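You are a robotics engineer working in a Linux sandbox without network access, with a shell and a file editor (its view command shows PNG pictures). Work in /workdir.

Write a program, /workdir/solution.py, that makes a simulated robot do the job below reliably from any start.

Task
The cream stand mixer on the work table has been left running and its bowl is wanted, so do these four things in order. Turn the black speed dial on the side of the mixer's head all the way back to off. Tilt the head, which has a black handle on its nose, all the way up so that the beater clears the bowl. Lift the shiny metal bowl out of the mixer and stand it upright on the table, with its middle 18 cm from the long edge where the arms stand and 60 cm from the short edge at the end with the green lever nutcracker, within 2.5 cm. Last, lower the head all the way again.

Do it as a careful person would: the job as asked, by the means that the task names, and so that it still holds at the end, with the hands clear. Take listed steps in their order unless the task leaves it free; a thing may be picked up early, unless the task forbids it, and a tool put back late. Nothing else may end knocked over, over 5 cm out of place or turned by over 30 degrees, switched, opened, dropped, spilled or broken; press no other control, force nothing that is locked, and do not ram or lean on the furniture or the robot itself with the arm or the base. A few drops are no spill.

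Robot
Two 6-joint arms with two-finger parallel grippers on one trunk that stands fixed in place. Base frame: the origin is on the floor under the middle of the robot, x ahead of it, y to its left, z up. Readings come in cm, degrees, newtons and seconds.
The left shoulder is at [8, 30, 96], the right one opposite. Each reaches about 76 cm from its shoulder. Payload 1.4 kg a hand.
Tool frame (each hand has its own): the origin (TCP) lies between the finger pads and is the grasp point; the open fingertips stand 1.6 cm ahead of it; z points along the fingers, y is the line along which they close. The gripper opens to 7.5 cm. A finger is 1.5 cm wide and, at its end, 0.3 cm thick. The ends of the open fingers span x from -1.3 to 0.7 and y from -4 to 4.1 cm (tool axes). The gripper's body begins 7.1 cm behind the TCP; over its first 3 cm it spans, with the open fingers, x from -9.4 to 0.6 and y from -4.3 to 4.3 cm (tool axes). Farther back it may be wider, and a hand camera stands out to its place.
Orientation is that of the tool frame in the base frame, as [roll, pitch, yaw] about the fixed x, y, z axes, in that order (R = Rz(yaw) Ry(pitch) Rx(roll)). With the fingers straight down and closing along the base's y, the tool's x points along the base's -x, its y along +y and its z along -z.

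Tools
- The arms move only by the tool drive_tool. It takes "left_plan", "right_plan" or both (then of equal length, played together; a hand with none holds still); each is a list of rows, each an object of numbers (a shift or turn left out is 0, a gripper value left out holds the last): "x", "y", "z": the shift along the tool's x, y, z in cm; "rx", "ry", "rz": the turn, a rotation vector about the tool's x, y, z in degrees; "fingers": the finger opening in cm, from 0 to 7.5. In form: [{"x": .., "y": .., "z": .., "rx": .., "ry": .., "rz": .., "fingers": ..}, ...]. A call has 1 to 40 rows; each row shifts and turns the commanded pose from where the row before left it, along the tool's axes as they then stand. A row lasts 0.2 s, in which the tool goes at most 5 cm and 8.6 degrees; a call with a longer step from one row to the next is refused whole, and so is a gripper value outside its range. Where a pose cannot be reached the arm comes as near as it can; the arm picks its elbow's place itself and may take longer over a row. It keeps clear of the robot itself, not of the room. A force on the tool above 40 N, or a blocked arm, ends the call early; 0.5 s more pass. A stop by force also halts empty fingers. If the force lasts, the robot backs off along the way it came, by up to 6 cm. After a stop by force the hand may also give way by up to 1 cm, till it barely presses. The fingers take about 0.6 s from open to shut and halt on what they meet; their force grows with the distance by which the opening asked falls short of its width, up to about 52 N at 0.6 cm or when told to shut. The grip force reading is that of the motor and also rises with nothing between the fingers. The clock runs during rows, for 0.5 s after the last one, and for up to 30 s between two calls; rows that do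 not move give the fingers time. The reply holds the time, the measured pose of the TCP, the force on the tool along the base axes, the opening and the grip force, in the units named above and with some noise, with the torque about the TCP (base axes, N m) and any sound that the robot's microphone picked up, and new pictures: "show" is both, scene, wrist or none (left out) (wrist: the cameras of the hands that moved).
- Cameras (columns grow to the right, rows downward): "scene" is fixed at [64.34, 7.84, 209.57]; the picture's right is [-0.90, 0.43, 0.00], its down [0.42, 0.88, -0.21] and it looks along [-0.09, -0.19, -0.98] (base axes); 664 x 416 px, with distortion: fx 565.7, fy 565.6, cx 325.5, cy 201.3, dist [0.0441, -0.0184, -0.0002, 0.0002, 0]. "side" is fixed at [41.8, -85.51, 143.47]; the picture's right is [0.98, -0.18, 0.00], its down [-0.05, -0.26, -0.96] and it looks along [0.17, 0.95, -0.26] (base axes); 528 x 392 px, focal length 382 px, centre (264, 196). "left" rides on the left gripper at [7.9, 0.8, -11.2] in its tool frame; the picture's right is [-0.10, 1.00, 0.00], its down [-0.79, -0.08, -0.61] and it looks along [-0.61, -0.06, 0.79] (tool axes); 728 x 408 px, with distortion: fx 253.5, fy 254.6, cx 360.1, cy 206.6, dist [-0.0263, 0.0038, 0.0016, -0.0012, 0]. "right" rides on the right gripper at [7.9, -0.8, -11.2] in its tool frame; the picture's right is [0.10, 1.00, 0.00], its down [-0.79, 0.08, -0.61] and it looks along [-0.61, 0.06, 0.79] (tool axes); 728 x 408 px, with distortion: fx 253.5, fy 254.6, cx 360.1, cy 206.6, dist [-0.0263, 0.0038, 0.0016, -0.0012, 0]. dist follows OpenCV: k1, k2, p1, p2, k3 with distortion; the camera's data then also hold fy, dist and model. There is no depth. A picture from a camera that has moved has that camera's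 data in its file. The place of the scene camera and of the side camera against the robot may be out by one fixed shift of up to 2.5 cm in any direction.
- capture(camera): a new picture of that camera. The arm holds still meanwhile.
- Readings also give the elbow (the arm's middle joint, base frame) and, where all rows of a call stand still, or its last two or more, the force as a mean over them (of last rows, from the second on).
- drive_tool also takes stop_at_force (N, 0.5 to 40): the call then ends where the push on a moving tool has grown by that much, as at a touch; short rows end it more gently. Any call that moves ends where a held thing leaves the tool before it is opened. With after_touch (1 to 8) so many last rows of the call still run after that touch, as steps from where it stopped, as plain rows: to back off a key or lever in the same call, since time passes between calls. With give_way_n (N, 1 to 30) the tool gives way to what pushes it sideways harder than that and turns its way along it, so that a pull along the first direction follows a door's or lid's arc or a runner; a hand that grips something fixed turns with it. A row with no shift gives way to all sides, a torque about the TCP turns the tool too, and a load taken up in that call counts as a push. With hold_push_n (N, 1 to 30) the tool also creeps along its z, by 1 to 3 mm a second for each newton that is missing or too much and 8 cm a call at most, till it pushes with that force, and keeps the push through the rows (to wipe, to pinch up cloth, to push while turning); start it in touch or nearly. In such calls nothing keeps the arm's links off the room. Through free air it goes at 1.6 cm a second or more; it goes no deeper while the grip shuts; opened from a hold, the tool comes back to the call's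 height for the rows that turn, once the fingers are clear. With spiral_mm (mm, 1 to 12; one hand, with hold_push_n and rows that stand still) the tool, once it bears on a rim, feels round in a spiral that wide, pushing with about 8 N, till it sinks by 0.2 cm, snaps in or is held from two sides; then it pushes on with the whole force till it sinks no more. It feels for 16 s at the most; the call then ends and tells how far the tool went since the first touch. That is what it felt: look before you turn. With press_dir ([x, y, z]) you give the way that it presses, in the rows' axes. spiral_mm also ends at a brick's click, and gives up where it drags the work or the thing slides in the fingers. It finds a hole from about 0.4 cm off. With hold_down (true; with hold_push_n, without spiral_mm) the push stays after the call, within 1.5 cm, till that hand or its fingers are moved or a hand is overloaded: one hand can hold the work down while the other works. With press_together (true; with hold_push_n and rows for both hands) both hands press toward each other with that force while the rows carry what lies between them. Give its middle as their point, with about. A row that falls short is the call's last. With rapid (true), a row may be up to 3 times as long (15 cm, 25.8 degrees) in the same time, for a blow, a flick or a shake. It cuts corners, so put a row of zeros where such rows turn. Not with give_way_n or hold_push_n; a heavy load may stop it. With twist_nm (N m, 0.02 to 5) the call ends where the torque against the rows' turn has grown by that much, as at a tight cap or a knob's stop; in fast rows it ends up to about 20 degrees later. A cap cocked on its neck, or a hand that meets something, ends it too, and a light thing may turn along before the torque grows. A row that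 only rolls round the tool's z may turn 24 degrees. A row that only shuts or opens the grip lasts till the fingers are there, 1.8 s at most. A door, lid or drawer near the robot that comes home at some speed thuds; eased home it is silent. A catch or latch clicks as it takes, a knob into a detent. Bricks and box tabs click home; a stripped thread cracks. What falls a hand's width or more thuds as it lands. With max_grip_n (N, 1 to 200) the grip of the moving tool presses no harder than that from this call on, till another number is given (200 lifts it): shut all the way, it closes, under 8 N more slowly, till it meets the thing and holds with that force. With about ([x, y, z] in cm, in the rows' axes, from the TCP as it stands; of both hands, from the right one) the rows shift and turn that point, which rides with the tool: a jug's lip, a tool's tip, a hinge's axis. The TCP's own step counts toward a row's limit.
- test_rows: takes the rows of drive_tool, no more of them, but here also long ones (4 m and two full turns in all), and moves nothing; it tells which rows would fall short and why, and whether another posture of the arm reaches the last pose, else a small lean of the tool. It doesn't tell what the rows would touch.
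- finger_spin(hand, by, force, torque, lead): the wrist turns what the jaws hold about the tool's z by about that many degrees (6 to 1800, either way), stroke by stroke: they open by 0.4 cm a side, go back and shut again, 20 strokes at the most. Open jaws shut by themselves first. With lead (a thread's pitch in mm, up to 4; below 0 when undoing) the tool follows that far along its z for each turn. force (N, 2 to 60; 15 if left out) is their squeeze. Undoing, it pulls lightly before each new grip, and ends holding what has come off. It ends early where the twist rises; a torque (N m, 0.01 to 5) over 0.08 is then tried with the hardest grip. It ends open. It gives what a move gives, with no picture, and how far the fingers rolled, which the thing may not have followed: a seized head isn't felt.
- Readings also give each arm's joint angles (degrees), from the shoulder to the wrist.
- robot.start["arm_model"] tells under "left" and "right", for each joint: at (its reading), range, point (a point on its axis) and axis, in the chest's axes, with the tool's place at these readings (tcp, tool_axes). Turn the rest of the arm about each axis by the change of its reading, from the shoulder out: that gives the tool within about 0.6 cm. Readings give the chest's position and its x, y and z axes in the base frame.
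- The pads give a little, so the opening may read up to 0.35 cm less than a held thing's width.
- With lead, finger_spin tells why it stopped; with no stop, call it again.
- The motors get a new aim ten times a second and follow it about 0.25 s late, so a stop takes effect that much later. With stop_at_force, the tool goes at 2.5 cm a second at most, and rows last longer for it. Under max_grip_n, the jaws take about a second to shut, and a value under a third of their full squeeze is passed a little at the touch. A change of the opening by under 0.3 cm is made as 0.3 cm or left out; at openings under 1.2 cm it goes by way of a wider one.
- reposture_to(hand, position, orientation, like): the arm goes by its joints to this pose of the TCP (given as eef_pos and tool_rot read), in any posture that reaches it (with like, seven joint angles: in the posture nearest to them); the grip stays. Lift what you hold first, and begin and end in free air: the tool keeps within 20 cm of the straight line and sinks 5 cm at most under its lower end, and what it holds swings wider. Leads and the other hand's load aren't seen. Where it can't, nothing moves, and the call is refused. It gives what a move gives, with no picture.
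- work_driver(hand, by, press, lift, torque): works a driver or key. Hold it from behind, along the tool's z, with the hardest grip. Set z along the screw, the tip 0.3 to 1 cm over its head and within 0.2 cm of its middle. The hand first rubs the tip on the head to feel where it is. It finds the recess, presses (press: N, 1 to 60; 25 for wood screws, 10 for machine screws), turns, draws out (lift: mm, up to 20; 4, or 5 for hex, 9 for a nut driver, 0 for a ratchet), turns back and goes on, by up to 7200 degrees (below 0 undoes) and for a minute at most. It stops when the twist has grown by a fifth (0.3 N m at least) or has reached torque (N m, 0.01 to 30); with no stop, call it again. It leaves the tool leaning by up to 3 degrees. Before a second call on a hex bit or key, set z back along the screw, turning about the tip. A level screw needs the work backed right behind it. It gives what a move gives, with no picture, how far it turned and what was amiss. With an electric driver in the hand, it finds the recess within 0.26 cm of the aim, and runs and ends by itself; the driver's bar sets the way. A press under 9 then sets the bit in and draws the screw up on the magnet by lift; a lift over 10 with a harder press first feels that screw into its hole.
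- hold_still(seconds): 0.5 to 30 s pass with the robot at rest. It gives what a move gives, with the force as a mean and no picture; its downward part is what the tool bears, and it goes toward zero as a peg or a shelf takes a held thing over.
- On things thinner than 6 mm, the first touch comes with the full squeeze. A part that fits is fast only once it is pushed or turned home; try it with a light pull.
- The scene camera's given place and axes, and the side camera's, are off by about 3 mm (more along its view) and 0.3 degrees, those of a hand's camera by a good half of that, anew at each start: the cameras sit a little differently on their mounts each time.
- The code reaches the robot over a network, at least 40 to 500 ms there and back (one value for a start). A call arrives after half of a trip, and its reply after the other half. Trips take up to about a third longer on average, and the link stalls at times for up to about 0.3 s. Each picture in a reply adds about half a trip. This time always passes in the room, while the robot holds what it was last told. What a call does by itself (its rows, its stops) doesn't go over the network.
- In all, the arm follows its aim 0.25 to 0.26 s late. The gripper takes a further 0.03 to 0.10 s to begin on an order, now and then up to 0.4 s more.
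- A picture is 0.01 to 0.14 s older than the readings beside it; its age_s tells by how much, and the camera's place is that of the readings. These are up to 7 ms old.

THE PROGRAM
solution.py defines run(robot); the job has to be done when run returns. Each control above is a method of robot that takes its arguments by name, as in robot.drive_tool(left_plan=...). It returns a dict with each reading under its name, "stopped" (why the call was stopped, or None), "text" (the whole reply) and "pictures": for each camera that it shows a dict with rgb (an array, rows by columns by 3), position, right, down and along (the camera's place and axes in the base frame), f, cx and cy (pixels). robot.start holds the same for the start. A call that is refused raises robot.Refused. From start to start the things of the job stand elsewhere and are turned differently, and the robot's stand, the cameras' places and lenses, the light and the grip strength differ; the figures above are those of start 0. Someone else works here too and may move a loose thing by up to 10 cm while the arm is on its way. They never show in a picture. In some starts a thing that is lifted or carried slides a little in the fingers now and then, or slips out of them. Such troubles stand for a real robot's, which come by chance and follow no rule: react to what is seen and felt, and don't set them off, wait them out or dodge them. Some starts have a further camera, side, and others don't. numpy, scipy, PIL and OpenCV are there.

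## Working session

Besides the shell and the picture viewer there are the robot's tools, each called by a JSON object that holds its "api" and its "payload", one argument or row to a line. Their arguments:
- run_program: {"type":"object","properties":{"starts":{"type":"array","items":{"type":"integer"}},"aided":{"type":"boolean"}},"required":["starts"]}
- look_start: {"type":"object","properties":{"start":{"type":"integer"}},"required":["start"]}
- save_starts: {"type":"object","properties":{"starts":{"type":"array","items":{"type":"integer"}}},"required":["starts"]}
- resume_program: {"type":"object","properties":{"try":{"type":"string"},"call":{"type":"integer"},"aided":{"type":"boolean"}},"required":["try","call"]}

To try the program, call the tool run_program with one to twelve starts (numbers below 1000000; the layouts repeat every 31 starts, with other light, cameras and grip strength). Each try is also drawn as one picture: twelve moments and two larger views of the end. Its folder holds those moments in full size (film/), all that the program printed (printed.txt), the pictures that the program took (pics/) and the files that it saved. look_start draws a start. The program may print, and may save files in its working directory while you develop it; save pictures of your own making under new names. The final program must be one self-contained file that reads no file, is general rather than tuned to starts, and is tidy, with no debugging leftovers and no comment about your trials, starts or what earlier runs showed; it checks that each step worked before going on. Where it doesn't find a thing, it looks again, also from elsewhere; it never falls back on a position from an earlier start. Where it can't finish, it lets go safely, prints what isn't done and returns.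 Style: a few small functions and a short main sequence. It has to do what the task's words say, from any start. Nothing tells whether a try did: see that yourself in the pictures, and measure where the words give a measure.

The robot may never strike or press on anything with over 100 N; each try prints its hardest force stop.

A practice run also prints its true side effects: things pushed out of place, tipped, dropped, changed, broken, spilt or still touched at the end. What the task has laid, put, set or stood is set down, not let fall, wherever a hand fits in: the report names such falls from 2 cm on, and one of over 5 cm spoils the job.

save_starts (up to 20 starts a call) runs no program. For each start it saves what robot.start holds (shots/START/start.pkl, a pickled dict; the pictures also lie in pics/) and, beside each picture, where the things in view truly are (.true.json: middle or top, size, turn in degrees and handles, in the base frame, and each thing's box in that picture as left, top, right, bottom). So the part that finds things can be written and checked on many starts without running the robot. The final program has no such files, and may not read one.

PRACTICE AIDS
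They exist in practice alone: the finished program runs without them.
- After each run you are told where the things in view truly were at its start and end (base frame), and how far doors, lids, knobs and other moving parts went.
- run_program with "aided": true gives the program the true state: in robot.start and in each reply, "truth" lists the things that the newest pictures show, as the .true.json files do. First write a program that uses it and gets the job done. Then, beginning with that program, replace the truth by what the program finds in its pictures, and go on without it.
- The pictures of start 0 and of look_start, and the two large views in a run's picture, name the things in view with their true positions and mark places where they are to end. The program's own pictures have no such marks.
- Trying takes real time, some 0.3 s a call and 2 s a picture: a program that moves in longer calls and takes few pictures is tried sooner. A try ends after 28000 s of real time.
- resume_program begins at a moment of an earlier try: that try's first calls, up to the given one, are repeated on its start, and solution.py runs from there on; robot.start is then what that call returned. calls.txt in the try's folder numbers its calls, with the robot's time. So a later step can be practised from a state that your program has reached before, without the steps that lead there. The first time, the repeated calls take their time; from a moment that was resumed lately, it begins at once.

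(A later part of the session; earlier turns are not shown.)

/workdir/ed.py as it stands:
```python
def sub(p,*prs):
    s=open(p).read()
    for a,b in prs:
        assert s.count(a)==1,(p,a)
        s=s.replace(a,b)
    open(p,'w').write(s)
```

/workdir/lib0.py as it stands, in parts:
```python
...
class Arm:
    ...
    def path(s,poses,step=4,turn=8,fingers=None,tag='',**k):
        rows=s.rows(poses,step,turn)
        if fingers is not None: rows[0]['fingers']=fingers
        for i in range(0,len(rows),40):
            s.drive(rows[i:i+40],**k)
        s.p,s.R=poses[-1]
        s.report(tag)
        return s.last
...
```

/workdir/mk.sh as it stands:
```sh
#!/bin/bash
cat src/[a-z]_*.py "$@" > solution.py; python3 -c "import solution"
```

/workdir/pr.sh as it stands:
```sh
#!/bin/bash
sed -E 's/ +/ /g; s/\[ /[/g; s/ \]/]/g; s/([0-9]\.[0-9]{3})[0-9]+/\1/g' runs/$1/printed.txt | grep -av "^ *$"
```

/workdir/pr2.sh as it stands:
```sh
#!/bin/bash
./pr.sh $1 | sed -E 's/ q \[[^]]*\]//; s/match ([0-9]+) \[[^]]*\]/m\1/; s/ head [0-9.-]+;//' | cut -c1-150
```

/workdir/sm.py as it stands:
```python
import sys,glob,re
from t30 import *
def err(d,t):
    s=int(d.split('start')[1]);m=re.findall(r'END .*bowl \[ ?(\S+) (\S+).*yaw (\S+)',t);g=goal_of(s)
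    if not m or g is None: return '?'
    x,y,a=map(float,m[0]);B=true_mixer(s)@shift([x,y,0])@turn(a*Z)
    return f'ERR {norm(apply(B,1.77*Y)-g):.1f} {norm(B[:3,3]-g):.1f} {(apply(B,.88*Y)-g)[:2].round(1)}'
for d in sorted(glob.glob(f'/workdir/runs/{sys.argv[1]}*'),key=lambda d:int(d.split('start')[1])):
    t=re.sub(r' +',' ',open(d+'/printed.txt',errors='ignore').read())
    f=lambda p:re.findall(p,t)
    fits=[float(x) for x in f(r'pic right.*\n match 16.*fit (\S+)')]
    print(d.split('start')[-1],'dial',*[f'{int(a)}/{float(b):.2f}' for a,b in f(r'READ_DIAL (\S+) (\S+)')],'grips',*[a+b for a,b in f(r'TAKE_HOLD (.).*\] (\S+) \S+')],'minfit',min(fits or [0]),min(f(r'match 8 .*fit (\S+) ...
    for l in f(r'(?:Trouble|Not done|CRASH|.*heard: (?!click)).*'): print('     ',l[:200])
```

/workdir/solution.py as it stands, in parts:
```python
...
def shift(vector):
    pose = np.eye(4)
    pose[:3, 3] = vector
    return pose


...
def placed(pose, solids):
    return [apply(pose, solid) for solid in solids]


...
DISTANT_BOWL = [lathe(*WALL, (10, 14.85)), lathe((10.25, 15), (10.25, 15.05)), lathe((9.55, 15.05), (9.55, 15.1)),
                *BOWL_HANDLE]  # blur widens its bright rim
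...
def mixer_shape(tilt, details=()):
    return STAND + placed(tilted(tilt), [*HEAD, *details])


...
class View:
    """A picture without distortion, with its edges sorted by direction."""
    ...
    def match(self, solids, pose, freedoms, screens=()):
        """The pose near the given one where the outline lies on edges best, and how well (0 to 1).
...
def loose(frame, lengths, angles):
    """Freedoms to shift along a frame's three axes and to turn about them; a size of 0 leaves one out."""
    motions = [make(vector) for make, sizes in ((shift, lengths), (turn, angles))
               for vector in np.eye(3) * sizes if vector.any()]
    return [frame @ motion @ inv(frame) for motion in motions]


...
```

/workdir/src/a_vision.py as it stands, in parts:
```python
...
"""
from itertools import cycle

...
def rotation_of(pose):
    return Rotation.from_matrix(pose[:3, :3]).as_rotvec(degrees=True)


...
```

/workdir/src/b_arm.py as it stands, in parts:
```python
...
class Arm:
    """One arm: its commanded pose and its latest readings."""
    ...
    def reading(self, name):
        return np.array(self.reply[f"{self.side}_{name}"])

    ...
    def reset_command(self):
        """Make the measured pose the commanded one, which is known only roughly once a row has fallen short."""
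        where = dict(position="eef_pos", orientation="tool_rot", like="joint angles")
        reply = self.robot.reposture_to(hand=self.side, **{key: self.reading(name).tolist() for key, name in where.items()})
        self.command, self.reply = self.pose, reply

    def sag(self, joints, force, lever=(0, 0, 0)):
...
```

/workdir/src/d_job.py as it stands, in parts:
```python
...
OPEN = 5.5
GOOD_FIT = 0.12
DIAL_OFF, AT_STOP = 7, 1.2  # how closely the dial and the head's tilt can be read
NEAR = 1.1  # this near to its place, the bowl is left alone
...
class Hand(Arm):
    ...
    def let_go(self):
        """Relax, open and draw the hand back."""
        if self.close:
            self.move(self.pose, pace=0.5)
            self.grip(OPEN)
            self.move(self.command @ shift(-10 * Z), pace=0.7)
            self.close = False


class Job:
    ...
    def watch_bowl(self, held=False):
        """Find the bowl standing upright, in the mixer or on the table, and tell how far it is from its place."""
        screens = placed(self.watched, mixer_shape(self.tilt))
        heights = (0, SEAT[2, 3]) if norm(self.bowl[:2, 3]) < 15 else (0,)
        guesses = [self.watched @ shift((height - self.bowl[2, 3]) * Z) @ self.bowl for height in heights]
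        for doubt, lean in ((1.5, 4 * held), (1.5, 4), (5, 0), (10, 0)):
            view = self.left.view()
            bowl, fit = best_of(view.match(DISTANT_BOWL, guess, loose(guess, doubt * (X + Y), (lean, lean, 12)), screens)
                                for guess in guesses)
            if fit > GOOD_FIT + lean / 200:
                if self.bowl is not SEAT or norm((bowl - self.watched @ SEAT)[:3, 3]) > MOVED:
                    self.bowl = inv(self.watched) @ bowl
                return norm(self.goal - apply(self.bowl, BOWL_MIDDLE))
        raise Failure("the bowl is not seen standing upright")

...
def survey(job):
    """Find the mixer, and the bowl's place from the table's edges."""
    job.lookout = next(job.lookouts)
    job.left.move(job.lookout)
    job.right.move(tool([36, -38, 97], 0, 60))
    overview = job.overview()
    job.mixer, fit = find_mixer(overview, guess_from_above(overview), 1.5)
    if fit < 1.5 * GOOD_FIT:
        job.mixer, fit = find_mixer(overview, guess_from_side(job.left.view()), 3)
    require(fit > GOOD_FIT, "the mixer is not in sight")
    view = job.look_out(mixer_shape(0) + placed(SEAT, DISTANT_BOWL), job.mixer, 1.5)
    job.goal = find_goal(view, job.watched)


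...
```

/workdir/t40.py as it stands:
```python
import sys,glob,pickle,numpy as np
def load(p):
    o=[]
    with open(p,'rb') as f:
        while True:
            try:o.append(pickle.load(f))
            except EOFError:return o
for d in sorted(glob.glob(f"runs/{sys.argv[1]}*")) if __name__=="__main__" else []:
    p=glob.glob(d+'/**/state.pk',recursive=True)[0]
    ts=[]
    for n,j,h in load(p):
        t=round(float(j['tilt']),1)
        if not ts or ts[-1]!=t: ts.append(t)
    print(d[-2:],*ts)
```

```bash
cd /workdir && cp tmp/final_v1.py solution.py; ./pr.sh 035_start1330 | sed -E 's/ q \[[^]]*\]//; s/ head [0-9.-]+;//' | awk '/match 8/ && $NF<0.105 {next} /pic left/ && c++ {next} {print}' | cut -c1-120 | head -70
```

```text
start bowl [16.5 4.2 0.8] yaw 12.0 tilt 44
 [80] r 187 at [45. -18.2 111.3] err [0.1 0.1 -0.4] [0 1 0] F [2 2 -1] w 5.47 
 [81] pic scene bowl [16.5 4.2 0.8] yaw 12.0 tilt 44
 match 15 [63.3 -3.5 81.2] d [-0. -0. 0.] [0. 0. 0.1] fit 0.287
 match 15 [63.3 -3.5 81.2] d [-0. -0. 0.] [0. 0. 0.1] fit 0.286
 [82] pic left bowl [16.5 4.2 0.8] yaw 12.0 tilt 44
 [86] l 202 at [30.9 44. 111.8] err [0. 0. 0.] [0 0 0] F [-1 0 0] w 0.0 
 [87] l 204 at [31. 44. 111.9] err [-0. -0. -0.1] [0 0 0] F [-2 -2 -4] w 0.0 
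 match 9 [67. -2.8 80.7] d [0.5 -1.3 0.7] [-1. 0.1 0.6] fit 0.128
 match 9 [66.9 -2.7 80.7] d [0.4 -1.1 0.7] [-1. 0.2 0.6] fit 0.128
 match 9 [67. -2.8 80.7] d [0.6 -1.3 0.7] [-1. 0.1 0.6] fit 0.126
Trouble: the bowl is not seen standing upright
 [93] r 219 at [45. -18.3 111.5] err [0.1 0.1 -0.2] [0 0 0] F [2 2 1] w 5.47 
 [94] pic scene bowl [16.5 4.2 0.8] yaw 12.0 tilt 44
 match 15 [63.3 -3.5 81.2] d [0. 0. 0.] [0. 0. -0.] fit 0.286
 match 15 [63.3 -3.5 81.2] d [0. 0. 0.] [0. 0. -0.] fit 0.287
 [99] l 234 at [31. 44. 111.9] err [-0. -0. -0.1] [0 0 0] F [-1 -2 -4] w 0.0 
 [100] l 236 at [28.1 36. 110.] err [0.1 -0. -0.] [0 0 0] F [2 1 3] w 0.0 
 match 9 [69.7 -4.3 84.6] d [2.8 -1.6 4.6] [0.1 -5.1 -1.7] fit 0.109
 match 9 [69.7 -4.3 84.6] d [2.8 -1.6 4.6] [0.1 -5.1 -1.6] fit 0.11
 match 9 [69.7 -4.3 84.6] d [2.8 -1.6 4.6] [-0. -5. -1.7] fit 0.112
Trouble: the left hand's camera does not see the mixer
 [102] r 241 at [45. -18.3 111.5] err [0.1 0.1 -0.2] [0 0 0] F [0 1 0] w 5.47 
 [103] pic scene bowl [16.5 4.2 0.8] yaw 12.0 tilt 44
 match 15 [63.3 -3.5 81.2] d [-0. -0. 0.] [0. 0. 0.1] fit 0.289
 match 15 [63.3 -3.5 81.2] d [-0. -0. 0.] [0. 0. 0.1] fit 0.287
 [108] l 253 at [28.1 36. 110.] err [0.1 -0.1 -0.] [0 0 0] F [2 2 3] w 0.0 
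 [109] l 255 at [33. 50. 109.9] err [-0.1 0. 0.] [0 0 0] F [-4 -4 -7] w 0.0 
 match 9 [66. -3.1 79.6] d [-0.8 -0.4 -0.4] [-0.5 1.2 -0.1] fit 0.136
 match 9 [66.1 -3.1 79.5] d [-0.8 -0.4 -0.5] [-0.4 1.1 -0.1] fit 0.133
 match 9 [66.2 -3.2 79.5] d [-0.7 -0.5 -0.5] [-0.4 1.2 -0.1] fit 0.135
Trouble: the bowl is not seen standing upright
 [115] r 268 at [45. -18.3 111.5] err [0.1 0.1 -0.2] [0 0 0] F [1 1 0] w 5.47 
 [116] pic scene bowl [16.5 4.2 0.8] yaw 12.0 tilt 44
 match 15 [63.3 -3.5 81.2] d [-0. 0. 0.] [0. 0. -0.] fit 0.288
 match 15 [63.3 -3.5 81.2] d [0. 0. 0.] [0. 0. -0.1] fit 0.287
 [121] l 280 at [32.9 50. 109.9] err [-0.1 0.1 0.] [0 0 0] F [-1 -3 -5] w 0.0 
 [122] l 281 at [31.2 44.2 111.9] err [0.2 0.2 -0.1] [0 0 0] F [3 4 4] w 0.0 
 match 9 [66.8 -3. 80.6] d [0.7 0.1 0.6] [0.3 -1.1 0.5] fit 0.139
 match 9 [67. -3.2 80.7] d [0.9 -0.1 0.7] [0.3 -1.2 0.4] fit 0.142
 match 9 [66.9 -3.1 80.6] d [0.9 -0.1 0.6] [0.3 -1.1 0.5] fit 0.138
Trouble: the bowl is not seen standing upright
 [128] r 294 at [44.9 -18.3 111.6] err [0.1 0.1 -0.1] [0 0 0] F [2 2 0] w 5.47 
 [129] pic scene bowl [16.5 4.2 0.8] yaw 12.0 tilt 44
 match 15 [63.3 -3.5 81.2] d [0. 0. 0.] [0. 0. -0.] fit 0.287
 match 15 [63.3 -3.5 81.2] d [0. 0. 0.] [0. 0. -0.] fit 0.286
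 [134] l 306 at [31.2 44.2 111.9] err [0.2 0.2 -0.1] [0 0 0] F [1 2 3] w 0.0 
 [135] l 307 at [28. 36.1 110.] err [-0. 0.1 0.] [0 0 0] F [0 2 -1] w 0.0 
 match 9 [69.7 -4.4 84.5] d [2.8 -1.3 4.5] [0.2 -5.1 -1.6] fit 0.11
 match 9 [69.7 -4.4 84.6] d [2.7 -1.2 4.6] [0.1 -5.1 -1.6] fit 0.109
 match 9 [69.7 -4.4 84.5] d [2.8 -1.3 4.5] [0.2 -5.1 -1.5] fit 0.11
Trouble: the left hand's camera does not see the mixer
 [137] r 311 at [44.9 -18.3 111.6] err [0.1 0.1 -0.1] [0 0 0] F [2 0 0] w 5.47 
 [138] pic scene bowl [16.5 4.2 0.8] yaw 12.0 tilt 44
 match 15 [63.3 -3.5 81.2] d [-0. -0. 0.] [0. 0. 0.] fit 0.287
 match 15 [63.3 -3.5 81.2] d [-0. -0. 0.] [0. 0. 0.] fit 0.287
 [143] l 323 at [28. 36. 110.] err [-0. 0. 0.] [0 0 0] F [1 1 2] w 0.0 
 [144] l 325 at [33. 49.9 109.9] err [-0. -0.1 0.] [0 0 0] F [-4 -5 -6] w 0.0 
 match 9 [66.5 -3.5 79.4] d [-0.4 -0.3 -0.6] [-0.2 0.9 0.] fit 0.137
 match 9 [66.6 -3.5 79.5] d [-0.4 -0.3 -0.5] [-0.2 0.9 0.] fit 0.139
 match 9 [66.4 -3.4 79.5] d [-0.5 -0.2 -0.5] [-0.2 0.9 0.1] fit 0.136
Trouble: the bowl is not seen standing upright
 [150] r 338 at [44.9 -18.4 111.6] err [0.1 0.1 -0.1] [0 0 0] F [1 2 0] w 5.47 
 [151] pic scene bowl [16.5 4.2 0.8] yaw 12.0 tilt 44
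 match 15 [63.3 -3.5 81.2] d [0. 0. 0.] [0. 0. 0.] fit 0.289
 match 15 [63.3 -3.5 81.2] d [0. 0. 0.] [0. 0. -0.] fit 0.288
 [156] l 352 at [33. 49.9 109.9] err [-0. -0. 0.] [0 0 0] F [-2 -3 -4] w 0.0 
 [157] l 353 at [31.2 44.2 112.] err [0.2 0.2 0.] [0 -1 0] F [0 1 0] w 0.0 
 match 9 [67.3 -3.6 80.7] d [0.7 -0.1 0.7] [0.2 -1.1 0.2] fit 0.146
 match 9 [67.3 -3.6 80.7] d [0.7 -0.2 0.7] [0.2 -1.1 0.3] fit 0.147
```

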